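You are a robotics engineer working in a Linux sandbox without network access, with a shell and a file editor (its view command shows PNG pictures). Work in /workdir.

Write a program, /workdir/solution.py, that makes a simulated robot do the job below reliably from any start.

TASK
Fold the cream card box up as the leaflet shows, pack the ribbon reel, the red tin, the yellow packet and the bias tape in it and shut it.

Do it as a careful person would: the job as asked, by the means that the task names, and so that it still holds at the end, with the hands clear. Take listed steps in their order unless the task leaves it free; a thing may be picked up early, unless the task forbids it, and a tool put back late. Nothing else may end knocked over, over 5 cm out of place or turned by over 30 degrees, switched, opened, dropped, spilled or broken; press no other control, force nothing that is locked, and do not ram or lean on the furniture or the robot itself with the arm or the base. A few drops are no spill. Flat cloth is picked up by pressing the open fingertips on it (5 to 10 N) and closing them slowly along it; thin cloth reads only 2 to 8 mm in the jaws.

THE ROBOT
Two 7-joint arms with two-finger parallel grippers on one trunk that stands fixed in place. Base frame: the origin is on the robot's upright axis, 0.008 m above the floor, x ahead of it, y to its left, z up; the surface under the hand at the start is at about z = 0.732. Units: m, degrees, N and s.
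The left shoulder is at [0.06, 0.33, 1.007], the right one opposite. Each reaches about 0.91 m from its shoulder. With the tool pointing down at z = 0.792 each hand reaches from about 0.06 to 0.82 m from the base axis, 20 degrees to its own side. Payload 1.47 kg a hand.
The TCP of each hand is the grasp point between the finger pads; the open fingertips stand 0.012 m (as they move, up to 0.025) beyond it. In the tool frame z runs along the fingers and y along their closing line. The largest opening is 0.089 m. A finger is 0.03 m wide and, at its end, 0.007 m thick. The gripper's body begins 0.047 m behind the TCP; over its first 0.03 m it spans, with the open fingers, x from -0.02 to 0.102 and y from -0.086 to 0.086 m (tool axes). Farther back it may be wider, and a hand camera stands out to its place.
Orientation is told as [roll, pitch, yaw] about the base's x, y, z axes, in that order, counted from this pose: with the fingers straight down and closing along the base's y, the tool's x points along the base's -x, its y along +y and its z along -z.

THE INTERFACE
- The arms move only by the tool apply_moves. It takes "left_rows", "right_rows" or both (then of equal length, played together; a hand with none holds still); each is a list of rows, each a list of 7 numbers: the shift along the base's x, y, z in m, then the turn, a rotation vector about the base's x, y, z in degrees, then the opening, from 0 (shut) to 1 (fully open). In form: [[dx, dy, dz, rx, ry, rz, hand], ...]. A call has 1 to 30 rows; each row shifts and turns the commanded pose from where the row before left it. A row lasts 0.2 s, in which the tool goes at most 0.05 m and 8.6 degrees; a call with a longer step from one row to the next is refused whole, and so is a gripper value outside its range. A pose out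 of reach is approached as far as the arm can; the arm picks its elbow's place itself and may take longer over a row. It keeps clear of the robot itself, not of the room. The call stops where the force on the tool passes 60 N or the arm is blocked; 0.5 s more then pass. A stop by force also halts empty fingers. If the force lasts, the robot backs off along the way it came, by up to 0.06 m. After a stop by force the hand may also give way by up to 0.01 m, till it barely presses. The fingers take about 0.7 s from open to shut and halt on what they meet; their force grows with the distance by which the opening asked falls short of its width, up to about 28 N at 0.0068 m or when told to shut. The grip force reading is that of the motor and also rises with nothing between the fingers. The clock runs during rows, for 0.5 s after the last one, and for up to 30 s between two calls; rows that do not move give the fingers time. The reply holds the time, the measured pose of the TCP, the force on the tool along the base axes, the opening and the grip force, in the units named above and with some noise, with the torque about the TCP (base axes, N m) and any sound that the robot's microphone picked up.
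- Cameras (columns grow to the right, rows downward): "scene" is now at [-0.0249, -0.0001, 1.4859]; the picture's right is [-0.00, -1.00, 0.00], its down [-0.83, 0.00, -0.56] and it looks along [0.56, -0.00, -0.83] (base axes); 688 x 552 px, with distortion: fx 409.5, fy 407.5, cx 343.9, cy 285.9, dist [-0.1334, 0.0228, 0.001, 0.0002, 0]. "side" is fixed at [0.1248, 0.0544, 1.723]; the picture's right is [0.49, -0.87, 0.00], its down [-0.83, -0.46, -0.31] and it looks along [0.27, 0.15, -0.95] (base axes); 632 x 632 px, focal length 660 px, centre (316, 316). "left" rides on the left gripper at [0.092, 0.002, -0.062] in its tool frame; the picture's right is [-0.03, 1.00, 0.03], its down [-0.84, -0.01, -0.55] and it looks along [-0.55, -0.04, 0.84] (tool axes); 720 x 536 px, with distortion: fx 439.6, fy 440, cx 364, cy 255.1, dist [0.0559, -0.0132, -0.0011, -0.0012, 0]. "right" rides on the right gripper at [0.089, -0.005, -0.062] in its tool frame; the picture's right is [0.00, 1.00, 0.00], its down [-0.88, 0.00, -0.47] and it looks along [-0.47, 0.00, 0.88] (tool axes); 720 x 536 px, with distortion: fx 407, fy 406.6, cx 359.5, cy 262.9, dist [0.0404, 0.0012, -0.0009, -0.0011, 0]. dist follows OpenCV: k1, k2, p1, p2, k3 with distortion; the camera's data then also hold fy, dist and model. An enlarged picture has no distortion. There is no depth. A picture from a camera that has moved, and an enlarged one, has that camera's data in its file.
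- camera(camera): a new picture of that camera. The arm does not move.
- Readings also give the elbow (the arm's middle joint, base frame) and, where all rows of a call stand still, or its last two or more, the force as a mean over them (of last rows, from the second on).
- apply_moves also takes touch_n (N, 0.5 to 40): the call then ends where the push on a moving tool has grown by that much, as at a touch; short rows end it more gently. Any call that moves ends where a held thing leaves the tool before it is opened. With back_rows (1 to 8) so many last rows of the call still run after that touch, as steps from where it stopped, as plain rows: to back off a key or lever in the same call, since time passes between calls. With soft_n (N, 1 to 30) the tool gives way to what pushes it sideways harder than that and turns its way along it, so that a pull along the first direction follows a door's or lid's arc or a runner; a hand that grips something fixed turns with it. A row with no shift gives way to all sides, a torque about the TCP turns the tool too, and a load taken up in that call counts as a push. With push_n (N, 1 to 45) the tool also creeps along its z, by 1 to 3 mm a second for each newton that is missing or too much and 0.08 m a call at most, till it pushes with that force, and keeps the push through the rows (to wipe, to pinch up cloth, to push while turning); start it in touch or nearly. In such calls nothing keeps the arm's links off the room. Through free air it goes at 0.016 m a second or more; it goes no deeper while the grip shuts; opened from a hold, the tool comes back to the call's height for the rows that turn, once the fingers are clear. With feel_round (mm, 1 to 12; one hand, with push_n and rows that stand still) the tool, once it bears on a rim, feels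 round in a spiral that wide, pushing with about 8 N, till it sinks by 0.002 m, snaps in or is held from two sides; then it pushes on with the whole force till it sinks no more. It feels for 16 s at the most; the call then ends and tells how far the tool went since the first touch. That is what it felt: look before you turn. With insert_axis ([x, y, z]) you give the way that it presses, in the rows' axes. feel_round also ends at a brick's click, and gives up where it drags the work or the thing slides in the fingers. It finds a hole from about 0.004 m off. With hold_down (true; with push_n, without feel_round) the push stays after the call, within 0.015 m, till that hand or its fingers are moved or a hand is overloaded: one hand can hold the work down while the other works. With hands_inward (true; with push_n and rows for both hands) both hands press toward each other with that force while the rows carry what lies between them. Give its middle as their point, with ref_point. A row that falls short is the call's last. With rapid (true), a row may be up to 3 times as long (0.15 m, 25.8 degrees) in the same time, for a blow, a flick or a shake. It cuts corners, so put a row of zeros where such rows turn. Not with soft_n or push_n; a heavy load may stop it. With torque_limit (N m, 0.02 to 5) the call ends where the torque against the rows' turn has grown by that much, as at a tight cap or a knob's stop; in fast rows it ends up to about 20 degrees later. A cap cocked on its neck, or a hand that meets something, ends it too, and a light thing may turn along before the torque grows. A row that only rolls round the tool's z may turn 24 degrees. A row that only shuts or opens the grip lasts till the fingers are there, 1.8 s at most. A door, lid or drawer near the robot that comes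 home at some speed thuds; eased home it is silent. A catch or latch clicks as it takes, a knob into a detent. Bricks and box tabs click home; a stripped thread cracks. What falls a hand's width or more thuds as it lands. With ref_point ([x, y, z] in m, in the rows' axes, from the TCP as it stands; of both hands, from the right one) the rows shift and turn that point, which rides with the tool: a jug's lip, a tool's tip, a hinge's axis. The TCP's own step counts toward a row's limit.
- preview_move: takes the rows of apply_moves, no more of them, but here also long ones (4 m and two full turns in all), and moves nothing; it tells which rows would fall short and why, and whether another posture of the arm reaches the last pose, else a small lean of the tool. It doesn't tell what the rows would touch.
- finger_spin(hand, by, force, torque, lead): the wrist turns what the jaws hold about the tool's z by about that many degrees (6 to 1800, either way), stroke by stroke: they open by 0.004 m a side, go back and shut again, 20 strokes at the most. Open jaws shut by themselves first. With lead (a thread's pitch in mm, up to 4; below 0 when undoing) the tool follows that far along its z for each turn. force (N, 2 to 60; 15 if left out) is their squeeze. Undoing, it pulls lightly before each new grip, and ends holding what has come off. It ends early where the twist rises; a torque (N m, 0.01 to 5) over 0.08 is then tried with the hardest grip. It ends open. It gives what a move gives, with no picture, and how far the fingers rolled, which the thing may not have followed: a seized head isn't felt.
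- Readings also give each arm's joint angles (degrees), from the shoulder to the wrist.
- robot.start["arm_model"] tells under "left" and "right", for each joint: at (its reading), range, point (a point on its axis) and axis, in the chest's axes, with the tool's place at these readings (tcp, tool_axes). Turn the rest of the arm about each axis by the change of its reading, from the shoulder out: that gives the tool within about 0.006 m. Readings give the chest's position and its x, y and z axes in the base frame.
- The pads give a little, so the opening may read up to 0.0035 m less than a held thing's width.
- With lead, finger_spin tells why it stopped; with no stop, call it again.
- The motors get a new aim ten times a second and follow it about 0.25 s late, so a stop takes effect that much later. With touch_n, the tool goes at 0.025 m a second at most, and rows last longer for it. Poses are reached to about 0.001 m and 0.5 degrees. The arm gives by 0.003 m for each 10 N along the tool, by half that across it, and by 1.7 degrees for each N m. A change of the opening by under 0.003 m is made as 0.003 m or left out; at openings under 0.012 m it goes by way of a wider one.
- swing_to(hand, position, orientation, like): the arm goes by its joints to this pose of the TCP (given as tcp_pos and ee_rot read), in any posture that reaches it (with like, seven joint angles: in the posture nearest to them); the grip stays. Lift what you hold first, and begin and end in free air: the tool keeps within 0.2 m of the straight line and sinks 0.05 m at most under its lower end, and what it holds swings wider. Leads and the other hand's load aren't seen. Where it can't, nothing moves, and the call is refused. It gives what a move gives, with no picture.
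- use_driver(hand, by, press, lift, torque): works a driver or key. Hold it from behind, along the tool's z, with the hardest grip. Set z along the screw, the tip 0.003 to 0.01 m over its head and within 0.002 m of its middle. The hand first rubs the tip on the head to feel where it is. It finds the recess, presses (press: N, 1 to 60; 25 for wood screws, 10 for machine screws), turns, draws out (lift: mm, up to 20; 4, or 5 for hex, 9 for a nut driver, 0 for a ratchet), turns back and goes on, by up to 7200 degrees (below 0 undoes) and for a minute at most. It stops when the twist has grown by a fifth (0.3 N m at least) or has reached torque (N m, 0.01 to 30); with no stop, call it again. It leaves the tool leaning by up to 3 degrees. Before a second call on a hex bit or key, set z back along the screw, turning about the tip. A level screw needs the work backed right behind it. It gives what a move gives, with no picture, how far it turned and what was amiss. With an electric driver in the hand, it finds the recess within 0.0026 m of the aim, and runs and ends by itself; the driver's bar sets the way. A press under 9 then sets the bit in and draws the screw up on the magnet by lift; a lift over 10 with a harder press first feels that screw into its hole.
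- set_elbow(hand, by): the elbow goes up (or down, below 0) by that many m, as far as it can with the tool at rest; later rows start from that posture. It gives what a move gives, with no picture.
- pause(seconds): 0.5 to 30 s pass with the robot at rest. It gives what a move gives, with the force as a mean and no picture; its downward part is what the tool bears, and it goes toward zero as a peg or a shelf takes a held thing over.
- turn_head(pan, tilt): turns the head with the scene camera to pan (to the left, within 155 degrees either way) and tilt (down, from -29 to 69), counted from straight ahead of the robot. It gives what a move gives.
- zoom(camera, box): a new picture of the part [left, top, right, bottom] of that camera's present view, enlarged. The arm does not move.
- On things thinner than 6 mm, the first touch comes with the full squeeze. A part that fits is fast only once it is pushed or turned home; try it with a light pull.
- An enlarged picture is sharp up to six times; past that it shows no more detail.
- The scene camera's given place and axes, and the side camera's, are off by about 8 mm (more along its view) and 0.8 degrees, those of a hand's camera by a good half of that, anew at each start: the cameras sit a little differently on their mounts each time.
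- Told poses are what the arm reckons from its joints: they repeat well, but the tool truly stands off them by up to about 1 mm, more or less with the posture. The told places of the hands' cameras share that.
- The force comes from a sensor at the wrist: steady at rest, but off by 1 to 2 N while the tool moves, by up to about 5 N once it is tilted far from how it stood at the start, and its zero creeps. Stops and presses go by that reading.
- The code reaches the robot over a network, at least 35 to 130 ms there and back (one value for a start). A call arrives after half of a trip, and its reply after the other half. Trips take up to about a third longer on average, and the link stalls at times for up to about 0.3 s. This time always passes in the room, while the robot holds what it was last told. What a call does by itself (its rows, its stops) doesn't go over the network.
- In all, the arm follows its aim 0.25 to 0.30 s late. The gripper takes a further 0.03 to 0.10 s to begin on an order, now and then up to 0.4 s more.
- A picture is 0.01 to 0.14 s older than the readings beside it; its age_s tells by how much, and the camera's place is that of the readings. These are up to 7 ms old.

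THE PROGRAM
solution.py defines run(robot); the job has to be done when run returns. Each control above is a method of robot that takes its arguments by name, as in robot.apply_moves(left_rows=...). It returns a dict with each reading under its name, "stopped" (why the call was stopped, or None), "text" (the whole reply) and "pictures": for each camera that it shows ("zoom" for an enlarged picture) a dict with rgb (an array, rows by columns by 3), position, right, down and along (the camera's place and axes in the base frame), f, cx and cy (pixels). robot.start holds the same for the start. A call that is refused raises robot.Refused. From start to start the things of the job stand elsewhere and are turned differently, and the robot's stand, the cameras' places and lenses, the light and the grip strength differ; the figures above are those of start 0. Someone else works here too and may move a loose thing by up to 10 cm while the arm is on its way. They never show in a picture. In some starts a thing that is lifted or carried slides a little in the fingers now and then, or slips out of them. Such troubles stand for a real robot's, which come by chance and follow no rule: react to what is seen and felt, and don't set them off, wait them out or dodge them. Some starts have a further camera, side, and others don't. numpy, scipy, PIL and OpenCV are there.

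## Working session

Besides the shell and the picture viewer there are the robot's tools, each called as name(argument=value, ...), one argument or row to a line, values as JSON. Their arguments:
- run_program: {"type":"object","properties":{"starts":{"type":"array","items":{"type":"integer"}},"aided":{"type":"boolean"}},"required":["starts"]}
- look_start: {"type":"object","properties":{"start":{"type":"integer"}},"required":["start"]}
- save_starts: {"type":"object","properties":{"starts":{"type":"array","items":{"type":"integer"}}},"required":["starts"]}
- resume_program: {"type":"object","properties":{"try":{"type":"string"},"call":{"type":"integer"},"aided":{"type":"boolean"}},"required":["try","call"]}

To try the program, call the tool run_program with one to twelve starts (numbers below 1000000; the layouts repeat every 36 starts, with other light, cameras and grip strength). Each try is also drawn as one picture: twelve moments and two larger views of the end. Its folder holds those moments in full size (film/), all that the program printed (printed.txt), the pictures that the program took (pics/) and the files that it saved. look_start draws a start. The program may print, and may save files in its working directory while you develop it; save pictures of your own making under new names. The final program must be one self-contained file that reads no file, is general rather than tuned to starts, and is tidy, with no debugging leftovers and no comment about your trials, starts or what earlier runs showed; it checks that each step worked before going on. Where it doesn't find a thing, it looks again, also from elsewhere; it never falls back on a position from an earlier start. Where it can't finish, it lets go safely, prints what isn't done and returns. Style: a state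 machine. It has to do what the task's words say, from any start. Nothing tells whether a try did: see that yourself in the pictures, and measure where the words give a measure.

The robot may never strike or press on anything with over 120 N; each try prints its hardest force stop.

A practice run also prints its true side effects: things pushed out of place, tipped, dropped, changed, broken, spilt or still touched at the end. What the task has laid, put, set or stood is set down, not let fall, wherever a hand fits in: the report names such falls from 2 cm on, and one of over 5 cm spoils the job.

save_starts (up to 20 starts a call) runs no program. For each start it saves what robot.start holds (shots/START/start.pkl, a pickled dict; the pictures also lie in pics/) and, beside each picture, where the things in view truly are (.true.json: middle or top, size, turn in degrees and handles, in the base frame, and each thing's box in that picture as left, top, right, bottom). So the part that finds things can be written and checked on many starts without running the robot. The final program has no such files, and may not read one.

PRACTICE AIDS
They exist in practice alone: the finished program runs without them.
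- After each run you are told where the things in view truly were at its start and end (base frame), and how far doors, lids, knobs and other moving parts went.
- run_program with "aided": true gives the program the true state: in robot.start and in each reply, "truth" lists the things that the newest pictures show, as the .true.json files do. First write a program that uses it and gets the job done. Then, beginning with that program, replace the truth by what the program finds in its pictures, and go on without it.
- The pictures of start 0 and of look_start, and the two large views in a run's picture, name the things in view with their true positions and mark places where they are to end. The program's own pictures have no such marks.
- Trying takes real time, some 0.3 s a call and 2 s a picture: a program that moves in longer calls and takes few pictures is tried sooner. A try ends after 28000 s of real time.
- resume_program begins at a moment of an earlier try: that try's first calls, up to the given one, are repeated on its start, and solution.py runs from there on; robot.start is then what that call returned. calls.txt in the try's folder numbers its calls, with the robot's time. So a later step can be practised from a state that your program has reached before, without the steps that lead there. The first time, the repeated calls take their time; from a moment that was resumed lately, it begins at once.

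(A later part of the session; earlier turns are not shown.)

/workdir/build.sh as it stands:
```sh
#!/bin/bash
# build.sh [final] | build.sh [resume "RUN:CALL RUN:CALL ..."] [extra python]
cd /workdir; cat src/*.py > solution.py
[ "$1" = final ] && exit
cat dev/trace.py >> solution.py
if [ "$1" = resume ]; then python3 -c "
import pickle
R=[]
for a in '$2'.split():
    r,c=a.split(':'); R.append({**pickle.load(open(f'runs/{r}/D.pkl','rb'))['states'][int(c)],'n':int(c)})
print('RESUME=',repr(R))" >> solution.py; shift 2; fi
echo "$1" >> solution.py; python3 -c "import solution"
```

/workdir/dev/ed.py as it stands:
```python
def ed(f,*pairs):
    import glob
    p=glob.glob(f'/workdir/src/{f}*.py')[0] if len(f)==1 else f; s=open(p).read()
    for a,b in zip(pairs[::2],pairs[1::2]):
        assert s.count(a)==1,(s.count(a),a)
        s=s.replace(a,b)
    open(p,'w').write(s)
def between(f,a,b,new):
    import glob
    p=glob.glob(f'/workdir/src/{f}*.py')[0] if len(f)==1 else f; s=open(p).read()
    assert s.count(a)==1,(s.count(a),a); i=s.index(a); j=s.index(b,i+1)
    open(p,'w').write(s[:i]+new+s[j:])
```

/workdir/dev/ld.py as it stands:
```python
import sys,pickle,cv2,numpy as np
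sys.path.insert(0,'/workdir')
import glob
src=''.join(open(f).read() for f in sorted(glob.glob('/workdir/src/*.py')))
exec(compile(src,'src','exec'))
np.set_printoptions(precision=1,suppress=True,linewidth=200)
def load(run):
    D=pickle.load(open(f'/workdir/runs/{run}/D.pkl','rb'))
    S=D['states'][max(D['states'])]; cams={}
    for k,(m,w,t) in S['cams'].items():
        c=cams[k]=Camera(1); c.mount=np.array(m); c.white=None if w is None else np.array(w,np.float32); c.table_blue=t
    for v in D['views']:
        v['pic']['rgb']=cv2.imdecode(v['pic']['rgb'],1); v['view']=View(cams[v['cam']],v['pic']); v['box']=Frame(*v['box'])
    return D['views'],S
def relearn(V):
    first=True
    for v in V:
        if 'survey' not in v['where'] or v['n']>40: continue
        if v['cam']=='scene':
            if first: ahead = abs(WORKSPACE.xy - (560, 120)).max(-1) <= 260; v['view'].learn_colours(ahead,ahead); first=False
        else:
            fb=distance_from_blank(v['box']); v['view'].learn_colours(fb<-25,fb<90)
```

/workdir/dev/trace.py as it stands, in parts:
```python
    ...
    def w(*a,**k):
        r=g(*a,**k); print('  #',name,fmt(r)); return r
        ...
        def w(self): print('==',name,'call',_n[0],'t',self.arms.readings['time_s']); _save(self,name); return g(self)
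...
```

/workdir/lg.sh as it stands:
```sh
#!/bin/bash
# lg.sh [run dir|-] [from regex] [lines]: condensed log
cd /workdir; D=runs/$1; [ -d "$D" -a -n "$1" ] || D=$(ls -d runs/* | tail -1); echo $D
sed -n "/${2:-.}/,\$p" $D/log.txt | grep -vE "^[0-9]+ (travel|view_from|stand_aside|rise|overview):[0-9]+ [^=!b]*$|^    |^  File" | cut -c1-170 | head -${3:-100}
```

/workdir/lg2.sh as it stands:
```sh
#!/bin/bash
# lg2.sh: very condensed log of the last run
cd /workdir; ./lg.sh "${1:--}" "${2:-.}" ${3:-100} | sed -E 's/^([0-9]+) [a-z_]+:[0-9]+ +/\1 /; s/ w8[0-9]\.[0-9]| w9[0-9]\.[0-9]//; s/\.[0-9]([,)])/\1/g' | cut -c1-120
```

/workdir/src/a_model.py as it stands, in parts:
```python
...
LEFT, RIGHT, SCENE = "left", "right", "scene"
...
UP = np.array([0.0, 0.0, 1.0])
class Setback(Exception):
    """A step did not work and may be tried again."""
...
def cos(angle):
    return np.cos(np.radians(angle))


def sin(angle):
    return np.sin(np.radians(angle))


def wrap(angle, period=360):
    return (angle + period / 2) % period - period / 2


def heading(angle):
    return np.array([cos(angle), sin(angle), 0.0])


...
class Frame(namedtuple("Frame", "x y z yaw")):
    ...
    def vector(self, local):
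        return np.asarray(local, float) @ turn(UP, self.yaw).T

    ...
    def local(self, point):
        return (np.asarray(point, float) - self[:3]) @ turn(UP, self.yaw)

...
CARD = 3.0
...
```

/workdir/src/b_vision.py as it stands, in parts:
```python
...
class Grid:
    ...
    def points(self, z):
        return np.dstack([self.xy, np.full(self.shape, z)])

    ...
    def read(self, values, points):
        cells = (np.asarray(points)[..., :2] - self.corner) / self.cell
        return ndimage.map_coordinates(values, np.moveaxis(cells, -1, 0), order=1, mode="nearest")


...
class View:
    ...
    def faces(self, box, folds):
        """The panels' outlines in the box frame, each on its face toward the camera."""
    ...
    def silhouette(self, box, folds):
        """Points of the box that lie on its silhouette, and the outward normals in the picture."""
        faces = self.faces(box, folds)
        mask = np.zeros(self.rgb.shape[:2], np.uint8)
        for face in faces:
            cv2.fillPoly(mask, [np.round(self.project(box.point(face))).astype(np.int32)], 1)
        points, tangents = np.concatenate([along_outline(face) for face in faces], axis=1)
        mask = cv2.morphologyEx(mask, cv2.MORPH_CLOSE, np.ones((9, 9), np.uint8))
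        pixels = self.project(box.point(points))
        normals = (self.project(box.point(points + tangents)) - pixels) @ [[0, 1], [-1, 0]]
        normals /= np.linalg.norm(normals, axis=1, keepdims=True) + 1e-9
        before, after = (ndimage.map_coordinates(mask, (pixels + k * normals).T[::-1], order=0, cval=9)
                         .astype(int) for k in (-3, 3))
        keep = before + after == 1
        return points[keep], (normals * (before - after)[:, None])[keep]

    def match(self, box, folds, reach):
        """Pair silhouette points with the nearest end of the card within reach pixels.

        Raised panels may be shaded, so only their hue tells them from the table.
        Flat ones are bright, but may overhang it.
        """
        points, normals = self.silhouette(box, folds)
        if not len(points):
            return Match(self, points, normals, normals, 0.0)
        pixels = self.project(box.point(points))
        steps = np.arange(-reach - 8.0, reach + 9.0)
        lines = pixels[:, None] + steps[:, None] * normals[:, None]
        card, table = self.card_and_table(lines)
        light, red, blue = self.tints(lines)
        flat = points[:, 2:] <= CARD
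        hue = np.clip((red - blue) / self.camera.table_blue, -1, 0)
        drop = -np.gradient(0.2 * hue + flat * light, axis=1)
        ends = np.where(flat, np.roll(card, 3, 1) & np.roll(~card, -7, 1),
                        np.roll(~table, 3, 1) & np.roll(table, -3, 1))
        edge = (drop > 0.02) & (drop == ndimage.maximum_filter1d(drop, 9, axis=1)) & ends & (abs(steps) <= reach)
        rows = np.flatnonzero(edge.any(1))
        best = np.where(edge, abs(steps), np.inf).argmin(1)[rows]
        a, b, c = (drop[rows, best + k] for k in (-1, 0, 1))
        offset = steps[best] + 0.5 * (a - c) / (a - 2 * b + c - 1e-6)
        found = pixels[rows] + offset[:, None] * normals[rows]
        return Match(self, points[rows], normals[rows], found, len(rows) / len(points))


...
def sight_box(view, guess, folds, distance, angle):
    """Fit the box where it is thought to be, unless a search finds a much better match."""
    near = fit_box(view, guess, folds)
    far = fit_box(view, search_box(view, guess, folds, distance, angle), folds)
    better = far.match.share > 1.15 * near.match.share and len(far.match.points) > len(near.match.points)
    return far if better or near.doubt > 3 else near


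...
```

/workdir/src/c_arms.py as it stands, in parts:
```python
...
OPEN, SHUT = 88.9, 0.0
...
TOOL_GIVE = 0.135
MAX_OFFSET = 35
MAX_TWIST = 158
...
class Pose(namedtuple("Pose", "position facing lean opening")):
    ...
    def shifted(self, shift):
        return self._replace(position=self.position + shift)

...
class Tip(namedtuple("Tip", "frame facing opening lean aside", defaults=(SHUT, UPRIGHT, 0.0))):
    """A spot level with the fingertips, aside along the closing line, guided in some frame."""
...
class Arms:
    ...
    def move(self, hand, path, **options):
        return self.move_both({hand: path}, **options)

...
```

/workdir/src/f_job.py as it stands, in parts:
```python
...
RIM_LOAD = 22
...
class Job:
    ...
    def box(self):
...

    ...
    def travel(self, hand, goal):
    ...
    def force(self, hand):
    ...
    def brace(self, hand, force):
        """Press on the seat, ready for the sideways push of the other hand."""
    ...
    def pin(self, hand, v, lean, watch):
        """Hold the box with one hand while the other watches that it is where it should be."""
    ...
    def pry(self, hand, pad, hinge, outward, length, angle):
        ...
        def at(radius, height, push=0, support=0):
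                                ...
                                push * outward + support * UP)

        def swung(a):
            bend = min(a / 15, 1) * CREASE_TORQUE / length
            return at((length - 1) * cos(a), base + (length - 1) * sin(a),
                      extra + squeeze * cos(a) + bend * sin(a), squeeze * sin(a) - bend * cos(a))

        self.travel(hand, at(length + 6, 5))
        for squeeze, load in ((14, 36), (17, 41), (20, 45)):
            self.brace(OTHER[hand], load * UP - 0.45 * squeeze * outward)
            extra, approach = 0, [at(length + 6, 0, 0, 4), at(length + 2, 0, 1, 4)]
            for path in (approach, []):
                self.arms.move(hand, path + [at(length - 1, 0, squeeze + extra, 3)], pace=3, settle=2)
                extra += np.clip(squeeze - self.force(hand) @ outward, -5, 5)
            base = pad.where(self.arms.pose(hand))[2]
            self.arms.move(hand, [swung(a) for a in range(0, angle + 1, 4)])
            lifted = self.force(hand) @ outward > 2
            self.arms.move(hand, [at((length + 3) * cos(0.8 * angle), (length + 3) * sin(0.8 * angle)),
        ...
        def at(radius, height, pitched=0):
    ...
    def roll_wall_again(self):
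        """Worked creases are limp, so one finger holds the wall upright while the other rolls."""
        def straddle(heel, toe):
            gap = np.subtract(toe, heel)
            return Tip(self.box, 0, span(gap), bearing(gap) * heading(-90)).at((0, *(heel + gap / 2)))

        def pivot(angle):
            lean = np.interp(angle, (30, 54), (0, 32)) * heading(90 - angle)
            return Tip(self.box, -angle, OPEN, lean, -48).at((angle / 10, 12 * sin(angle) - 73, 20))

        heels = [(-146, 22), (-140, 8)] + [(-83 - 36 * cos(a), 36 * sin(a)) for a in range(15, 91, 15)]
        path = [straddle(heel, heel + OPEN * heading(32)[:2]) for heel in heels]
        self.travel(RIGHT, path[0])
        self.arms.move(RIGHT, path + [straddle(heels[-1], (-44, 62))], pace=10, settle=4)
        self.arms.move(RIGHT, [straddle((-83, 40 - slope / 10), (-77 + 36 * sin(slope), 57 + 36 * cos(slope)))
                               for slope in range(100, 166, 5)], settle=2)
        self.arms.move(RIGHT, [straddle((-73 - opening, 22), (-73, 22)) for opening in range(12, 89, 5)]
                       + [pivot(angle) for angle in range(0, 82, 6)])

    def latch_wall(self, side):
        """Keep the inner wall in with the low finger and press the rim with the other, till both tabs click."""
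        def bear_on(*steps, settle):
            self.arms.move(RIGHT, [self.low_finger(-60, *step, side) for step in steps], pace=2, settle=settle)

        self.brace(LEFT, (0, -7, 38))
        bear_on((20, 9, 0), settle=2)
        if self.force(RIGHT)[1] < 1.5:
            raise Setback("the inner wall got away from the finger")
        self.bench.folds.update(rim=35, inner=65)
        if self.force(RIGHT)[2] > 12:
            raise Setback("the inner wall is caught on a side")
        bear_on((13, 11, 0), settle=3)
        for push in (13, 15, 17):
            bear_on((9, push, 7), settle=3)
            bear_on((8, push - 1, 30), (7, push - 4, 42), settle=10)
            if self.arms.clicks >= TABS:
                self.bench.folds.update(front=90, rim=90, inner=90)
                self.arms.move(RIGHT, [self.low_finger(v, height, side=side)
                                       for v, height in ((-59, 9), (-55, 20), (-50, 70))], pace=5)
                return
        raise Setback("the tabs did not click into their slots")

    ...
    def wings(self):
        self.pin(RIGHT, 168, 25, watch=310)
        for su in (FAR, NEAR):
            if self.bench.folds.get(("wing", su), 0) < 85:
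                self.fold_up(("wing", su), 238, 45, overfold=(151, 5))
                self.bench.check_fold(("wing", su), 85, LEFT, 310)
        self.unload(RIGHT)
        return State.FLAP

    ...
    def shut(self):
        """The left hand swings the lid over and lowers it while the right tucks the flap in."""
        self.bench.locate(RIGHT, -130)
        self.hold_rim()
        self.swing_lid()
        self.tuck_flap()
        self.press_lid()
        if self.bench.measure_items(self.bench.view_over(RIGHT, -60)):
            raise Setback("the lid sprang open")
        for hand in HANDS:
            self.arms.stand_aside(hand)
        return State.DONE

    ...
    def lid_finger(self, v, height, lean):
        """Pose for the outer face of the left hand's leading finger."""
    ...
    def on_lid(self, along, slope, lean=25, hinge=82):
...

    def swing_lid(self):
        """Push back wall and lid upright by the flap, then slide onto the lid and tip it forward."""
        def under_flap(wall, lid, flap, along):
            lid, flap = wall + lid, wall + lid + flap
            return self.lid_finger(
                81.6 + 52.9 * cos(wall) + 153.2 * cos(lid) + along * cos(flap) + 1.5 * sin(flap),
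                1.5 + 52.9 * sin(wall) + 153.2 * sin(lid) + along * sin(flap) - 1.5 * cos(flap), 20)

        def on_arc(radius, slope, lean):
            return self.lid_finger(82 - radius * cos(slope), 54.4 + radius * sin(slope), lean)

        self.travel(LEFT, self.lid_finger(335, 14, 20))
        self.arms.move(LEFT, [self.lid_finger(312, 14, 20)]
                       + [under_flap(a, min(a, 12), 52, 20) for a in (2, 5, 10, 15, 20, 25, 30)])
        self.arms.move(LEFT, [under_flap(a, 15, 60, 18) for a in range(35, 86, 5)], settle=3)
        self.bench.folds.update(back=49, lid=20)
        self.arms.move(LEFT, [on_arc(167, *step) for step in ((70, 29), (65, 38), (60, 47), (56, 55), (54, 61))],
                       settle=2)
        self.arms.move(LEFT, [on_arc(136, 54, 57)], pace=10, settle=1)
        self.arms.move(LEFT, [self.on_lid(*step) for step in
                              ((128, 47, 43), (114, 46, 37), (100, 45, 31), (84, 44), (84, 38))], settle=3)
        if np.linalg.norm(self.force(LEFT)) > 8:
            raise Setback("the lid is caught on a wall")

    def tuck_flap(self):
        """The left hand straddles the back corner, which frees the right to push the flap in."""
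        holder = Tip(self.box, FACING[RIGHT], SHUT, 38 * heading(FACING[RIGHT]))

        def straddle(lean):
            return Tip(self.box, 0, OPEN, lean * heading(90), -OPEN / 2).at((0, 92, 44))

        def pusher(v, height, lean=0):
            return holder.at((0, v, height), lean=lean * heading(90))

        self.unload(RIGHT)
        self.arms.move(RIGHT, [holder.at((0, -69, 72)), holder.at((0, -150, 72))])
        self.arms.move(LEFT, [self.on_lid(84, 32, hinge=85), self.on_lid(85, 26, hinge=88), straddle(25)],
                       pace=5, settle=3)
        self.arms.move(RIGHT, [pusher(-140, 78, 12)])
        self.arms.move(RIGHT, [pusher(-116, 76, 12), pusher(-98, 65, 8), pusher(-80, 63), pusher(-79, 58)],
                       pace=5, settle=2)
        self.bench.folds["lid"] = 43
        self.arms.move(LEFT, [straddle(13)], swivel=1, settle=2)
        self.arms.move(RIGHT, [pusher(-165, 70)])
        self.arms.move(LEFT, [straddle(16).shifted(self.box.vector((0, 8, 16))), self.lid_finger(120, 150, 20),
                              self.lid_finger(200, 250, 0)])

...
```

View /workdir/m.png

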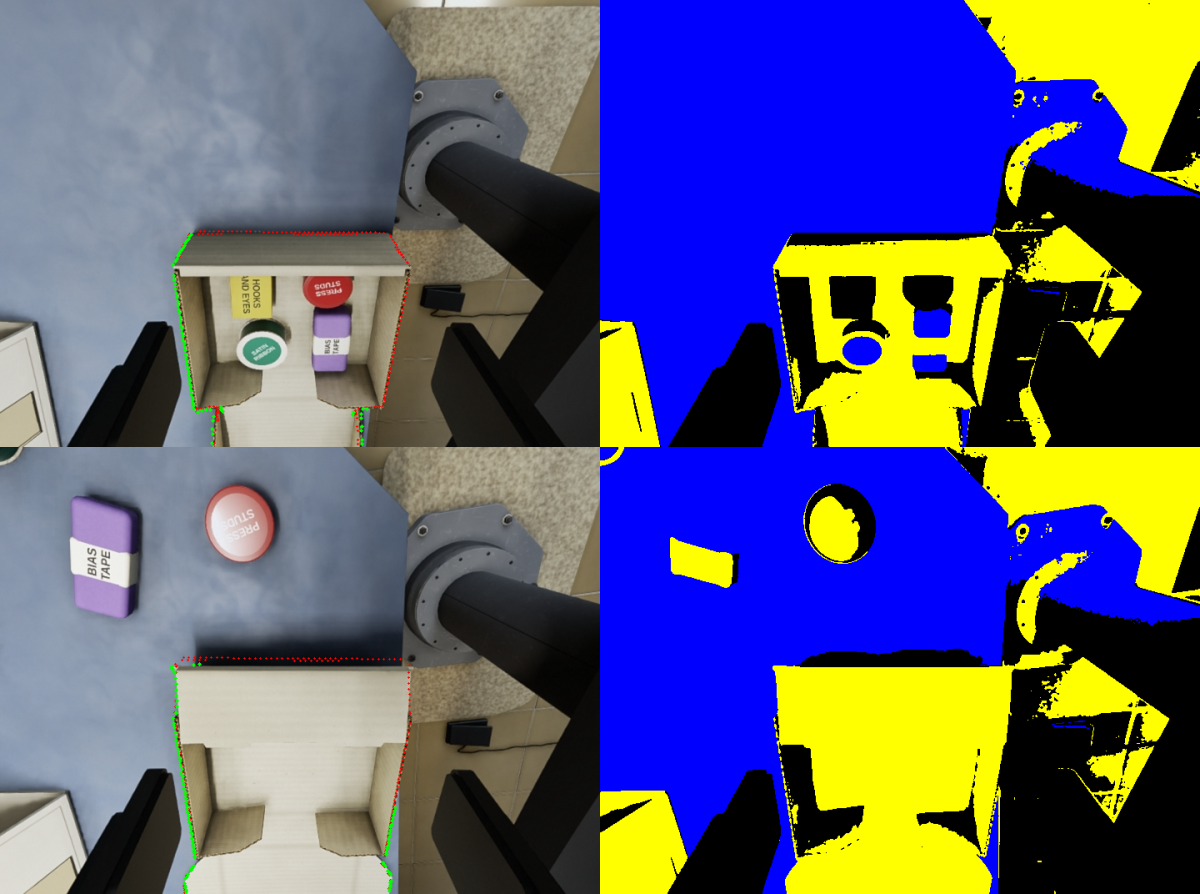

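```bash
cd /workdir && nproc && cat > dev/tloc.py <<'E'
import sys,glob,os
exec(open('/workdir/dev/ld.py').read())
from multiprocessing import Pool
def one(run):
    V,S=load(run); out=[]
    for v in V:
        if 'locate' not in v['where'] or 'cream card box' not in v['truth']: continue
        D=pickle.load(open(f'/workdir/runs/{run}/D.pkl','rb'))['states'] if not out else D
        st=D[max(k for k in D if k<v['n'])]['state']
        r=sight_box(v['view'],v['box'],v['folds'],110,21); t=v['truth']['cream card box']
        e=np.r_[r.box.local(1000*np.array(t['centre']))[:2],wrap(t['yaw']-r.box.yaw,180)]
        out.append((st,run,v['n'],r.match.share,r.doubt,*e))
    return out
if __name__=='__main__':
    runs=[os.path.basename(d) for p in sys.argv[1:] for d in sorted(glob.glob(f'/workdir/runs/{p}*'))]
    R=sum(Pool(os.cpu_count()).map(one,runs),[])
    for st in dict.fromkeys(r[0] for r in R):
        A=np.array([r[3:] for r in R if r[0]==st]); w=sorted((r for r in R if r[0]==st),key=lambda r:r[3])[0]
        print('%-11s n%3d share min %.2f p10 %.2f med %.2f doubt max %.1f'%(st,len(A),A[:,0].min(),np.percentile(A[:,0],10),np.median(A[:,0]),A[:,1].max()),'mean',A[:,2:].mean(0),'sd',A[:,2:].std(0),'max',abs(A[:,2:]).max(0),w[1],w[2])
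E
time OMP_NUM_THREADS=1 python3 dev/tloc.py 075 076_start5[1-9] 076_start60 079
```

```text
2
place_blank n 44 share min 0.67 p10 0.82 med 0.93 doubt max 0.6 mean [ 0.   0.  -0.1] sd [0.8 0.7 0.3] max [2.4 1.6 0.8] 079_start121 33
sides       n114 share min 0.39 p10 0.53 med 0.72 doubt max 1.2 mean [-0.  -0.3 -0. ] sd [0.9 0.7 0.3] max [2.3 1.9 0.8] 079_start121 69
back_ears   n 56 share min 0.46 p10 0.62 med 0.78 doubt max 1.0 mean [ 0.  -0.1 -0.1] sd [0.9 0.8 0.3] max [2.  2.  0.9] 079_start121 98
front_ears  n112 share min 0.50 p10 0.61 med 0.79 doubt max 1.2 mean [ 0.  -0.2 -0. ] sd [0.9 0.8 0.3] max [2.  2.  0.9] 076_start52 125
place_tray  n 56 share min 0.40 p10 0.66 med 0.88 doubt max 2.8 mean [-0.2 -0.3  0. ] sd [0.9 1.2 0.3] max [2.3 3.7 0.7] 079_start68 240
wings       n123 share min 0.55 p10 0.69 med 0.86 doubt max 1.3 mean [ 0.1 -0.4  0. ] sd [1.3 0.6 0.3] max [3.  1.9 0.9] 076_start52 212
flap        n 56 share min 0.54 p10 0.61 med 0.80 doubt max 1.3 mean [-0.2 -0.3  0. ] sd [1.3 0.6 0.3] max [2.9 1.7 0.5] 076_start52 222
pack        n159 share min 0.43 p10 0.53 med 0.81 doubt max 1.8 mean [-0.3 -0.7  0.1] sd [1.1 0.8 0.4] max [3.1 2.8 1. ] 079_start68 315
shut        n 37 share min 0.28 p10 0.34 med 0.82 doubt max 3.6 mean [-0.5 -0.8  0.1] sd [0.8 1.1 0.5] max [1.5 3.  1. ] 079_start68 423
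inner_wall  n  6 share min 0.57 p10 0.58 med 0.62 doubt max 2.5 mean [-1.2 -5.6 -0.1] sd [0.3 0.4 0.2] max [1.6 6.  0.4] 079_start68 174
real	0m47.570s
user	1m19.144s
sys	0m1.346s
```

```bash
cd /workdir && cp -r src bak/src092 && python3 - <<'E'
exec(open('/workdir/dev/ed.py').read())
ed('b','flat = points[:, 2:] <= CARD','flat = abs(points[:, 2:] - CARD) < 0.3','for face in faces], axis=1)','for face in faces[1:]], axis=1)')
E
OMP_NUM_THREADS=1 python3 dev/tloc.py 075 076_start5[1-9] 076_start60 079 | tail -6
```

```text
place_tray  n 56 share min 0.64 p10 0.74 med 0.97 doubt max 1.5 mean [-0.2  0.1  0. ] sd [0.9 1.2 0.3] max [2.3 3.2 0.8] 076_start52 175
wings       n123 share min 0.56 p10 0.69 med 0.87 doubt max 1.3 mean [ 0.1 -0.4  0. ] sd [1.3 0.6 0.3] max [3.  1.9 0.9] 079_start121 216
flap        n 56 share min 0.56 p10 0.62 med 0.80 doubt max 1.3 mean [-0.2 -0.3  0. ] sd [1.2 0.6 0.3] max [2.9 1.7 0.5] 076_start52 222
pack        n159 share min 0.61 p10 0.64 med 0.84 doubt max 1.1 mean [-0.3 -0.2  0. ] sd [1.  1.  0.3] max [3.1 2.5 1. ] 076_start52 252
shut        n 37 share min 0.54 p10 0.59 med 0.86 doubt max 1.2 mean [-0.4 -0.2  0. ] sd [0.8 1.1 0.4] max [1.7 2.5 1. ] 079_start68 439
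inner_wall  n  6 share min 0.57 p10 0.58 med 0.62 doubt max 2.5 mean [-1.2 -5.6 -0.1] sd [0.3 0.4 0.2] max [1.6 6.  0.4] 079_start68 174
```

```bash
cd /workdir && ./lg2.sh 079_start68 "== inner_wall call 142" 100 | sed -n '1,/== place_tray/p' | grep -v "sight_box" | cut -c1-110
```

```text
runs/079_start68
== inner_wall call 142 t 299.5
145 r(28,-81,87) F(-3,-4,4) EFr=93 F=91 T=23 I=41
146 r(32,-45,50) F(1,4,1) EFr=89 EFl=89 F=87 T=70 I=73
147 r(32,-55,46) F(2,3,0) F=88 I=93
148 l(-2,44,7) w0.0 F(-0,-5,36)
149 r(33,-63,46) F(2,10,1) I=105
150 r(30,-63,40) F(-1,9,4) I=108
151 r(31,-63,33) F(-4,6,42)
152 r(31,-65,35) F(0,1,0) T=59 I=96 box(-3,-20,2,0) !!stopped in row 17 (right hand): the held thing left the 
153 pause l(-2,43,8) w0.0 F(-0,-1,2) r(32,-65,35) F(0,1,-0)
154 l(-2,43,7) w0.0 F(-2,-6,44)
155 r(31,-68,41) F(0,10,-5) T=56 I=104 B=4 box(-3,-20,2,3)
156 r(32,-70,35) F(-0,7,-3) I=106 B=1 box(-3,-20,2,1)
157 r(27,-69,19) F(-4,8,23) T=71 I=103 box(-2,-20,2,0)
158 r(28,-67,36) F(-1,14,-7) T=66 I=111 B=6 box(-3,-20,1,6)
159 r(30,-69,31) F(-2,12,-5) T=63 B=4 box(-3,-21,1,4)
160 r(25,-72,14) F(-7,9,18) F=90 T=67 I=113 B=0 box(-3,-21,1,0)
Setback in rolling the inner wall into its slots: the tabs did not click into their slots.
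161 l(0,46,7) w0.0 F(-0,-0,3) T=64 I=106 box(3,-28,-1,0)
162 l(-1,65,236) w0.0 F(-0,-0,-0) box(3,-29,-2,0)
163 r(26,-104,247) F(0,0,-0) F=52 T=39 I=67 box(-5,-67,-4,0)
== inner_wall call 166 t 376.8
167 r(-0,-130,178) F(0,0,0) box(-0,-1,0,0)
169 l(-1,43,106) w0.0 F(-0,0,-0) box(-1,-5,-0,0)
171 l(-1,45,7) w0.0 F(-0,1,16)
172 l(-1,45,7) w0.0 F(-1,0,35)
175 r(-0,-107,120) F(0,0,0) box(-1,-4,-0,0)
177 r(3,-53,47) w46.5 F(-0,-1,-0) EFr=92 EFl=94 F=62 T=42 I=72 box(1,29,0,0) !!stopped in row 14 (left hand): 
178 pause l(0,48,7) w0.0 F(-0,0,3) r(3,-53,48) w46.9 F(1,-0,0)
Setback in rolling the inner wall into its slots: the move was stopped: stopped in row 14 (left hand): the for
179 l(-0,46,7) w0.0 F(-0,1,2) box(0,29,0,0)
180 l(-0,66,235) w0.0 F(0,0,-0) box(1,30,0,0)
181 r(1,-72,239) w46.5 F(0,0,0) F=52 T=39 I=66 box(0,28,0,0)
== inner_wall call 184 t 413.8
185 r(-0,-131,178) F(0,0,0) box(-0,-1,0,0)
187 l(0,46,108) w0.0 F(0,0,-0) box(-1,-5,0,0)
189 l(-1,45,7) w0.0 F(-0,2,16)
190 l(-1,45,7) w0.0 F(-2,1,35)
191 l(-1,45,7) w0.0 F(0,-0,35)
196 r(2,-55,48) w46.5 F(-0,-0,1) F=62 T=41 I=71 box(0,27,0,0) !!stopped in row 14 (left hand): the force on th
197 pause l(-0,48,8) w0.0 F(0,0,1) r(2,-55,48) w46.5 F(0,-0,0)
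Setback in rolling the inner wall into its slots: the move was stopped: stopped in row 14 (left hand): the for
198 l(-0,46,7) w0.0 F(-0,2,3) box(0,26,0,0)
199 l(0,64,234) w0.0 F(0,0,-0) F=60 box(0,27,0,0)
200 r(3,-75,240) w46.5 F(0,0,0) F=52 T=39 I=67 box(0,26,0,0)
== inner_wall call 203 t 452.6
204 r(0,-130,179) F(0,-0,0) box(-0,-1,0,0)
206 l(0,45,107) w0.0 F(0,0,-0) box(-1,-5,-0,0)
208 l(-0,44,7) w0.0 F(-0,0,17)
209 l(-0,44,7) w0.0 F(-1,1,33)
210 l(-0,44,7) w0.0 F(-1,0,37)
215 r(3,-64,49) w47.3 F(1,-2,-0) g1.3 F=90 box(1,-1,0,0)
216 r(3,-76,30) w18.5 F(-2,-7,14) EFl=91 T=56 I=108
217 r(-26,-87,45) F(0,3,0) EFr=90 T=68 I=112 box(-0,-3,-0,0)
218 r(-29,-70,46) F(2,3,0) EFl=90
219 l(-0,46,7) w0.0 F(0,-4,36)
220 l(-0,46,7) w0.0 F(-0,-5,38)
221 r(-29,-69,46) F(0,7,2)
222 r(-27,-68,42) F(2,7,4)
223 r(-30,-68,32) F(6,4,36) T=90 I=91 !!heard: click, click
224 r(-31,-63,41) F(0,0,0) box(-1,-2,-0,0) !!stopped in row 9 (right hand): the held thing left the tool; the 
225 pause l(-0,46,7) w0.0 F(-0,0,2) r(-31,-63,41) F(0,0,0)
226 l(-0,46,7) w0.0 F(-2,-6,43) box(-0,-3,-0,0)
227 r(-32,-55,94) F(0,0,0) box(-0,-2,-0,0)
228 l(1,45,7) w0.0 F(-1,1,4) box(0,-3,-0,0)
== place_tray call 229 t 517.8
```

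```bash
cd /workdir && python3 - <<'E'
exec(open('/workdir/dev/ed.py').read())
ed('f','''[(-83 - 36 * cos(a), 36 * sin(a)) for a in range(15, 91, 15)]''','''[(-83 - 44 * cos(a), 44 * sin(a)) for a in range(15, 91, 15)]''',
'''        self.travel(RIGHT, path[0])
        self.arms.move(RIGHT, path + [straddle(heels[-1], (-44, 62))], pace=10, settle=4)''',
'''        self.travel(RIGHT, path[0])
        self.brace(LEFT, (0, -7, 42))
        self.arms.move(RIGHT, path + [straddle((-83, 36), (-44, 62))], pace=5, settle=4)''',
'self.bench.folds.update(rim=35, inner=65)','self.bench.folds.update(front=51, rim=38, inner=66)')
# shut with retry
ed('f','''        self.swing_lid()
        self.tuck_flap()''','''        if "back" in self.bench.folds:
            self.swing_lid_again()
        else:
            self.swing_lid()
        if np.linalg.norm(self.force(LEFT)) > 8:
            raise Setback("the lid is caught on a wall")
        self.tuck_flap()''',
'''(84, 44), (84, 38))], settle=3)
        if np.linalg.norm(self.force(LEFT)) > 8:
            raise Setback("the lid is caught on a wall")
''','''(84, 44), (84, 38))], settle=3)

    def swing_lid_again(self):
        """The lid's worked crease is limp, so the trailing finger has to stand the back wall up."""
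        self.travel(LEFT, self.straddle_corner(62).shifted(self.box.vector((0, 190, 0))))
        self.arms.move(LEFT, [self.straddle_corner(lean) for lean in (62, 40)], pace=10, swivel=3, settle=3)
''',
'''for a in (2, 5, 10, 15, 20, 25, 30)])
''','''for a in (2, 5, 10, 15, 20, 25, 30)], settle=2)
        self.brace(RIGHT, RIM_LOAD * UP)
''',
'''        def straddle(lean):
            return Tip(self.box, 0, OPEN, lean * heading(90), -OPEN / 2).at((0, 92, 44))

''','',
'''    def swing_lid(self):''','''    def straddle_corner(self, lean):
        """The trailing finger behind the back wall and the leading one on the lid."""
        return Tip(self.box, 0, OPEN, lean * heading(90), -OPEN / 2).at((0, 92, 44))

    def swing_lid(self):''',
'''self.on_lid(85, 26, hinge=88), straddle(25)],
                       pace=5, settle=3)''','''self.on_lid(85, 26, hinge=88),
                              self.straddle_corner(25)], pace=5, settle=3)''',
'[straddle(13)]','[self.straddle_corner(13)]',
'''[straddle(16).shifted(self.box.vector((0, 8, 16))), self.lid_finger(120, 150, 20),
                              self.lid_finger(200, 250, 0)])''','''[self.straddle_corner(16).shifted(self.box.vector((0, 8, 16))),
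                              self.lid_finger(120, 150, 20), self.lid_finger(200, 250, 0)])''')
E
cat >> dev/trace.py <<'E'
def FAIL(name,times=1):
    g=getattr(Job,name); k=[0]
    def w(self,*a):
        k[0]+=1
        if k[0]<=times: raise Setback('forced')
        return g(self,*a)
    setattr(Job,name,w)
E
./build.sh resume "079_start71:325 079_start68:166" "FAIL('tuck_flap'); STOP='place_tray'; RESUME[1]['folds'].update(front=51,rim=38,inner=66)"
```

```text
(no output)
```

resume_program(
  try="079_start71",
  call=325,
  aided=true,
)

```text
start 71: the program ran to its end; ended at 758 s after 44 calls; force stops 0; side effects: none; picture: runs/093_start71/film.png
truly, at the start (base frame, m): cream card box middle [0.605, 0.189, 0.75], turned -11.0 degrees; ribbon reel middle [0.367, -0.092, 0.758], turned -85.0 degrees; cream card box inside top [0.605, 0.19, 0.751], turned -11.0 degrees; red tin middle [0.554, -0.087, 0.757], turned 169.0 degrees; yellow packet middle [0.549, -0.228, 0.757], turned 15.0 degrees; bias tape middle [0.388, 0.013, 0.757], turned -119.0 degrees; cream card box left side middle [0.494, 0.211, 0.75], turned to -0.0 degrees (shut 90.0, open 0.0); cream card box left back ear middle [0.515, 0.316, 0.75], turned to 0.0 degrees (shut 90.0, open 0.0); cream card box left front ear middle [0.473, 0.106, 0.75], turned to -0.0 degrees (shut 90.0, open 0.0); cream card box back wall middle [0.626, 0.295, 0.75], turned to -0.0 degrees (shut 90.0, open 0.0); cream card box left lid wing middle [0.547, 0.419, 0.75], turned to 0.0 degrees (shut 90.0, open 0.0); cream card box front wall middle [0.583, 0.082, 0.75], turned to -0.0 degrees (shut 90.0, open 0.0); cream card box wall top middle [0.577, 0.053, 0.75], turned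 to -0.0 degrees (shut 90.0, open 0.0); cream card box inner wall middle [0.571, 0.024, 0.75], turned to -0.0 degrees (shut 90.0, open 0.0); cream card box lid middle [0.647, 0.396, 0.75], turned to -0.0 degrees (shut 90.0, open 0.0); cream card box right side middle [0.716, 0.166, 0.75], turned to -0.0 degrees (shut 90.0, open 0.0)
truly, at the end (base frame, m): cream card box middle [0.509, -0.019, 0.75], turned 5.0 degrees; ribbon reel middle [0.534, 0.024, 0.761], turned -139.0 degrees; cream card box inside top [0.508, -0.017, 0.751], turned 5.0 degrees; red tin middle [0.481, -0.057, 0.76], turned 176.0 degrees; yellow packet middle [0.548, -0.045, 0.76], turned -84.0 degrees; bias tape middle [0.468, 0.012, 0.76], turned -85.0 degrees
truly, parts that move: cream card box left side turns from 90 (shut) to 0 (open) degrees: -0 at the start, -0 to 89.4 on the way, 89.4 at the end; cream card box left back ear turns from 90 (shut) to 0 (open) degrees: 0 at the start, 0 to 90.5 on the way, 89.4 at the end; cream card box left front ear turns from 90 (shut) to 0 (open) degrees: -0 at the start, -0 to 89.6 on the way, 89.6 at the end; cream card box back wall turns from 90 (shut) to 0 (open) degrees: -0 at the start, -0 to 90.5 on the way, 87.7 at the end; cream card box left lid wing turns from 90 (shut) to 0 (open) degrees: 0 at the start, 0 to 94.1 on the way, 92.4 at the end; cream card box front wall turns from 90 (shut) to 0 (open) degrees: -0 at the start, -0 to 90.5 on the way, 89.5 at the end; cream card box wall top turns from 90 (shut) to 0 (open) degrees: -0 at the start, -0 to 84.4 on the way, 84.3 at the end; cream card box inner wall turns from 90 (shut) to 0 (open) degrees: -0 at the start, -0 to 94.9 on the way, 94.9 at the end
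```

resume_program(
  try="079_start68",
  call=166,
  aided=true,
)

```text
start 68: the program ran to its end; ended at 441 s after 25 calls; force stops 0; side effects: none; picture: runs/094_start68/film.png
truly, at the start (base frame, m): cream card box middle [0.481, 0.097, 0.741], turned 9.0 degrees; ribbon reel middle [0.625, -0.047, 0.749], turned -126.0 degrees; cream card box inside top [0.48, 0.099, 0.742], turned 9.0 degrees; red tin middle [0.541, -0.151, 0.748], turned 27.0 degrees; yellow packet middle [0.776, -0.068, 0.748], turned 22.0 degrees; bias tape middle [0.633, -0.142, 0.749], turned -101.0 degrees; cream card box back wall middle [0.464, 0.204, 0.741], turned to -0.0 degrees (shut 90.0, open 0.0); cream card box left back ear middle [0.353, 0.187, 0.741], turned to 0.0 degrees (shut 90.0, open 0.0); cream card box inner wall middle [0.506, -0.068, 0.741], turned to -0.0 degrees (shut 90.0, open 0.0); cream card box left side middle [0.369, 0.08, 0.741], turned to -0.0 degrees (shut 90.0, open 0.0); cream card box lid middle [0.449, 0.306, 0.741], turned to 0.0 degrees (shut 90.0, open 0.0); cream card box wall top middle [0.502, -0.039, 0.741], turned to -0.0 degrees (shut 90.0, open 0.0); cream card box right back ear middle [0.576, 0.221, 0.741], turned to 0.0 degrees (shut 90.0, open 0.0); cream card box left lid wing middle [0.347, 0.294, 0.741], turned to 0.0 degrees (shut 90.0, open 0.0); cream card box right side middle [0.593, 0.114, 0.741], turned to -0.0 degrees (shut 90.0, open 0.0); cream card box left front ear middle [0.385, -0.026, 0.741], turned to -0.0 degrees (shut 90.0, open 0.0)
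truly, at the end (base frame, m): cream card box middle [0.488, 0.03, 0.741], turned 3.0 degrees; ribbon reel middle [0.695, -0.217, 0.749], turned -125.0 degrees; cream card box inside top [0.488, 0.032, 0.742], turned 3.0 degrees; red tin middle [0.539, -0.174, 0.748], turned 27.0 degrees; yellow packet middle [0.776, -0.068, 0.748], turned 22.0 degrees; bias tape middle [0.633, -0.142, 0.749], turned -101.0 degrees; cream card box wall top middle [0.492, -0.048, 0.794], turned to 89.3 degrees (shut 90.0, open 0.0); cream card box inner wall middle [0.492, -0.044, 0.768], turned to 89.9 degrees (shut 90.0, open 0.0); cream card box front wall middle [0.492, -0.051, 0.768], turned to 89.5 degrees (shut 90.0, open 0.0); cream card box left front ear middle [0.435, -0.051, 0.768], turned to 89.6 degrees (shut 90.0, open 0.0); cream card box left side middle [0.401, 0.025, 0.768], turned to 89.3 degrees (shut 90.0, open 0.0); cream card box right front ear middle [0.549, -0.045, 0.768], turned to 89.6 degrees (shut 90.0, open 0.0); cream card box right side middle [0.574, 0.035, 0.768], turned to 89.3 degrees (shut 90.0, open 0.0); cream card box lid middle [0.476, 0.241, 0.741], turned to -0.0 degrees (shut 90.0, open 0.0); cream card box left back ear middle [0.426, 0.105, 0.768], turned to 90.4 degrees (shut 90.0, open 0.0); cream card box right back ear middle [0.542, 0.106, 0.768], turned to 101.6 degrees (shut 90.0, open 0.0)
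truly, parts that move: cream card box back wall turns from 90 (shut) to 0 (open) degrees: -0 at the start, -0 to 6.1 on the way, 0 at the end; cream card box left back ear turns from 90 (shut) to 0 (open) degrees: 0 at the start, 0 to 90.9 on the way, 90.4 at the end; cream card box inner wall turns from 90 (shut) to 0 (open) degrees: -0 at the start, -0 to 117.9 on the way, 89.9 at the end; cream card box left side turns from 90 (shut) to 0 (open) degrees: -0 at the start, -0 to 89.3 on the way, 89.3 at the end; cream card box lid turns from 90 (shut) to 0 (open) degrees: 0 at the start, 0 to 0 on the way, -0 at the end; cream card box wall top turns from 90 (shut) to 0 (open) degrees: -0 at the start, -0 to 91 on the way, 89.3 at the end; cream card box right back ear turns from 90 (shut) to 0 (open) degrees: 0 at the start, 0 to 102.2 on the way, 101.6 at the end; cream card box left lid wing turns from 90 (shut) to 0 (open) degrees: 0 at the start, 0 to 0 on the way, 0 at the end
```

```bash
cd /workdir && ./lg2.sh 093_start71 "Setback" 50; ./lg2.sh 094_start68 . 40
```

```text
runs/093_start71
Setback in shutting the lid: forced.
340 r(-1,-68,65) w0.0 F(-2,0,3)
341 l(0,83,250) F(0,0,0) L=26
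342 r(-0,-88,240) w0.0 F(-0,0,0) B=51
343 swing_to L=23
  # sight_box 507,-20,748,6.0 n426 share 0.89 doubt 2.4 err(0,1,-1)
== shut call 345 t 704.0
346 r(0,-130,178) F(-0,0,0) B=45 box(0,1,-1,0)
  # sight_box 509,-17,748,5.2 n182 share 0.96 doubt 0.8 err(-1,-1,-0)
348 r(0,-68,111) w0.0 F(0,0,0) box(-1,-1,-0,0)
350 r(-1,-66,64) w0.0 F(-1,0,18)
351 r(-1,-66,64) w0.0 F(-0,0,22)
354 l(0,57,71) F(1,2,0) B=90 L=51
355 r(0,-67,65) w0.0 F(-0,0,1)
356 r(0,-150,73) w0.0 F(0,1,0)
357 l(0,51,62) F(1,2,0) L=69
358 r(0,-140,78) w0.0 F(0,0,0)
359 r(1,-80,56) w0.0 F(0,-2,0) EBr=89 B=85 Fl=103
360 l(1,45,61) F(-2,1,11) L=79 box(-0,-1,-0,0)
361 r(0,-164,70) w0.0 F(-0,1,0) B=87 L=84 Fl=92
362 l(-0,251,248) F(0,1,0)
365 r(1,-50,54) w0.0 F(-0,0,2) L=93 Wl=92 Fl=87
  # items 
The box is folded, packed and shut.
END Sr=89 Sl=89 EFl=90 EBr=89 EBl=89 F=90 T=84 I=95 B=88 L=93 Wr=90 Wl=92 Fl=87
runs/094_start68
== inner_wall call 166 t 376.9
167 r(0,-129,177) F(0,0,0) Sr=88 Sl=88 EFr=90 EFl=88 EBr=102 EBl=90 F=52 T=39 I=67 box(-0,-1,0,0)
  # sight_box 488,30,739,4.1 n100 share 0.61 doubt 1.4 err(-1,-0,-0)
171 l(-1,45,7) w0.0 F(-3,2,19)
172 l(-1,45,7) w0.0 F(-0,1,35)
  # sight_box 488,29,739,4.1 n101 share 0.61 doubt 1.5 err(-1,0,-0)
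175 r(-1,-108,120) F(0,0,0) box(-1,0,-0,0)
176 r(-0,-107,45) F(0,0,0) I=68
177 l(-2,45,7) w0.0 F(-0,-4,42)
178 l(-2,46,7) w0.0 F(-0,-6,42)
179 r(-0,-64,49) w47.3 F(1,-1,1) g1.2 EFl=93 F=80 I=66 box(0,5,0,0)
180 r(-0,-64,49) w47.3 F(1,-1,0)
181 r(-1,-74,22) w16.4 F(0,3,-2) Sl=89 EFl=90 F=90 T=56 I=118 box(0,5,-0,0)
182 r(-29,-81,47) F(-0,8,0) T=62 box(-0,3,-0,0)
183 r(-30,-64,47) F(5,9,-0) box(-1,3,-0,0)
184 l(-1,49,7) w0.0 F(-0,-5,38)
185 r(-31,-64,47) F(4,14,0) box(-1,2,-0,0)
186 r(-29,-63,44) F(3,14,6) box(-1,2,-1,0)
187 r(-27,-63,38) F(7,17,8) T=64 I=116
188 r(-27,-63,34) F(9,15,37) T=91 I=90 box(-2,2,-1,0) !!heard: click, click
189 r(-32,-56,94) F(0,0,0) T=89
190 l(-0,46,7) w0.0 F(-0,1,3) box(-0,0,-1,0)
The box is folded, packed and shut.
END Sr=89 Sl=89 EFr=90 EFl=90 EBr=102 EBl=90 F=90 T=89 I=90 B=0 L=-0
```

```bash
cd /workdir && grep -n "^==\|Setback" runs/079_start61/log.txt | tr '\n' '|' | cut -c1-900; echo; ./lg2.sh 079_start61 "== wings call 237" 140 | sed -n '1,/== flap/p' | grep -v "sight_box" | cut -c1-90 | head -75
```

```text
1:== survey call 0 t 0.0|27:== place_blank call 16 t 37.9|96:== sides call 74 t 135.0|148:Setback in folding up the sides: the pad slips off the card's edge.|156:== sides call 127 t 240.9|190:== back_ears call 156 t 304.7|217:== front_ears call 178 t 355.5|251:== front_wall call 205 t 410.4|261:== inner_wall call 214 t 433.8|275:== place_tray call 227 t 476.9|289:== wings call 237 t 499.4|339:Setback in folding up the lid's wings: the pad slips off the card's edge.|347:== wings call 288 t 609.8|384:Setback in folding up the lid's wings: the pad slips off the card's edge.|392:== wings call 327 t 682.4|428:Setback in folding up the lid's wings: the pad slips off the card's edge.|436:== wings call 365 t 755.4|482:== flap call 405 t 837.2|506:==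 pack call 426 t 877.4|527:== pack call 442 t 902.7|551:Setback in packing the items: the bias tape is not in the fingers.|558:== pack call 466 t 942

runs/079_start61
== wings call 237 t 499.4
238 l(0,310,178) F(0,-0,1) box(0,1,0,0)
240 r(0,168,107) w0.0 F(0,0,0) box(1,0,0,0)
242 r(-0,167,8) w0.0 F(-1,-0,18)
243 r(-0,167,8) w0.0 F(-1,-1,35)
248 r(-1,167,8) w0.0 F(-5,0,35)
249 l(81,238,2) F(11,1,2)
250 l(80,239,2) F(13,1,2) box(3,-0,1,0)
251 l(57,237,29) F(0,-0,1) box(4,-0,1,0)
252 l(89,237,17) F(0,-0,1)
253 r(-2,166,8) w0.0 F(-9,-1,41)
254 l(79,237,2) F(10,-0,4)
255 l(79,237,1) F(15,0,4)
256 l(63,238,33) F(13,2,8) Wr=45 box(5,-0,2,0)
257 l(89,237,18) F(0,-0,0) Wr=18
258 l(37,238,38) F(3,-0,0) Wr=86 box(6,-0,2,0)
259 l(10,237,22) F(2,-0,5) Wr=145
260 pause l(9,237,21) F(2,0,4) r(-3,167,8) w0.0 F(-9,-0,41)
261 l(56,238,35) F(0,-0,0) Wr=87
  # measure_fold 87
265 l(-89,238,117) F(0,-0,1) box(1,-0,0,0)
267 r(-0,167,8) w0.0 F(4,0,35)
268 l(-80,238,1) F(-11,1,5)
269 l(-79,239,2) F(-11,1,3) box(0,-1,-0,0)
270 l(-57,237,35) F(0,-0,1) box(-1,-1,-1,0)
271 l(-88,238,16) F(0,-0,1)
272 r(1,165,8) w0.0 F(5,-1,36)
273 r(1,165,8) w0.0 F(6,-0,36)
274 l(-77,237,2) F(-7,-1,1)
275 l(-76,237,2) F(-10,-0,1) box(-1,-2,-1,0)
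276 l(-54,236,36) F(0,-0,1) box(-3,-3,-2,0)
277 l(-88,238,16) F(0,-0,1)
278 r(2,164,8) w0.0 F(7,-0,36)
279 l(-69,237,5) F(-0,-0,3)
280 l(-67,236,5) F(0,-0,1)
281 l(-53,237,39) F(0,-0,0)
282 l(-88,239,16) F(0,-0,1)
Setback in folding up the lid's wings: the pad slips off the card's edge.
283 r(1,167,8) w0.0 F(-0,-0,1) box(-4,-2,-2,0)
284 l(-87,259,248) F(0,-0,1)
285 r(1,147,237) w0.0 F(-0,-0,0)
== wings call 288 t 609.8
289 l(0,309,177) F(0,-0,1) box(-29,5,-5,0)
291 l(0,309,177) F(0,-0,1) box(0,-0,0,0)
295 r(-1,167,8) w0.0 F(-0,-2,16)
296 r(-1,167,8) w0.0 F(-0,-3,35)
297 r(-1,167,8) w0.0 F(0,-0,35)
302 r(-1,167,8) w0.0 F(4,-0,36)
303 l(-80,237,1) F(-10,0,4)
304 l(-79,237,1) F(-11,2,3) box(0,-1,-0,0)
305 l(-56,236,36) F(0,-0,1) box(-1,-1,-1,0)
306 l(-89,236,17) F(0,-0,0)
307 r(0,166,8) w0.0 F(8,0,35)
308 r(0,166,8) w0.0 F(8,0,35)
309 r(0,166,8) w0.0 F(5,-2,38)
310 r(0,166,8) w0.0 F(6,-0,37)
311 r(-0,166,8) w0.0 F(8,0,35)
312 l(-78,236,3) F(-8,-0,1)
313 l(-77,236,3) F(-12,1,1) box(-2,-2,-1,0)
314 l(-54,235,39) F(0,-0,1) box(-3,-3,-2,0)
315 l(-89,236,17) F(-0,-0,1)
316 r(0,164,8) w0.0 F(7,-1,36)
317 r(0,164,8) w0.0 F(7,-0,36)
318 l(-70,235,5) F(-0,-0,1)
319 l(-68,235,7) F(-0,-0,1)
320 l(-53,235,42) F(-0,-0,1)
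321 l(-89,235,17) F(0,-0,1)
Setback in folding up the lid's wings: the pad slips off the card's edge.
322 r(-0,167,8) w0.0 F(-0,-0,2) box(-3,-1,-2,0)
323 l(-89,257,247) F(-0,-0,1)
324 r(0,146,237) w0.0 F(-0,-0,0)
== wings call 327 t 682.4
328 l(-0,310,178) F(-0,-0,1) box(-28,5,-5,0)
330 l(-0,310,178) F(-0,-0,1) box(1,0,-0,0)
```

```bash
cd /workdir && cat > dev/tpry.py <<'E'
import sys,glob,re
for p in sys.argv[1:]:
  for d in sorted(glob.glob(f'/workdir/runs/{p}*')):
    o='';k=0;hold=0;L=open(d+'/log.txt').read().split('\n')
    for l in L:
        if l.startswith('== '): o+=' |'if l.split()[1] in('sides','front_wall','wings','flap') else ''
        m=re.match(r'\d+ (\w+):\d+ +[lr]\(.*?F\((.*?)\)',l)
        if not m: continue
        F=[float(x) for x in m[2].split(',')]
        if m[1] in('bear','hold','pin'): hold=F[2]
        if m[1]=='pry':
            k+=1; h=(F[0]**2+F[1]**2)**.5
            if k%4==2: sq=h
            if k%4==3: o+=' %d/%d%s'%(round(sq),round(hold),'' if h>2 else 'X')
    if 'X' in o or len(sys.argv)==2: print(d[14:],o)
E
python3 dev/tpry.py 067 075 076 079
```

```text
067_start1  | 13/36 11/36X 11/40X 11/46 | 16/35 | 13/37 15/36X 16/37X 14/37 | 13/36
076_start50  | 13/36 13/35 | 2/36X 23/42 | 15/36 14/37 | 14/36
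076_start59  | 12/35 15/36X 15/40 | 14/35 | 12/36 12/35X 13/36 | 15/36
079_start61  | 13/35 12/36X 12/40X 10/38X | 12/36X 11/38 | 15/37 | 13/35X 15/42 11/35X 11/36X 0/36X | 12/37X 12/35X 0/36X | 12/37X 12/36X 12/35X | 12/37X 13/37X 11/36 | 14/35
079_start63  | 12/35 11/37X 11/36 | 14/35 | 13/35 11/36X 10/36X 12/37X | 11/36 | 14/36
079_start64  | 12/35 11/38 | 14/36 | 12/36 10/35X 10/35 | 13/36
```

```bash
cd /workdir && python3 - <<'E'
exec(open('/workdir/dev/ed.py').read())
ed('c','MAX_OFFSET = 35','MAX_OFFSET = 48')
ed('f','((14, 36), (17, 41), (20, 45))','((16, 42), (19, 47), (22, 49))','load * UP - 0.45 * squeeze','load * UP - 0.5 * squeeze',
'self.pin(RIGHT, 168, 25, watch=310)','self.pin(RIGHT, 176, 30, watch=310)','("wing", su), 238, 45','("wing", su), 234, 45')
E
./build.sh resume "079_start61:237 079_start61:74" "ONCE(); STOP='pack'"; grep -n "^== wings" runs/079_start63/log.txt
```

```text
234:== wings call 189 t 437.5
292:== wings call 240 t 542.7
```

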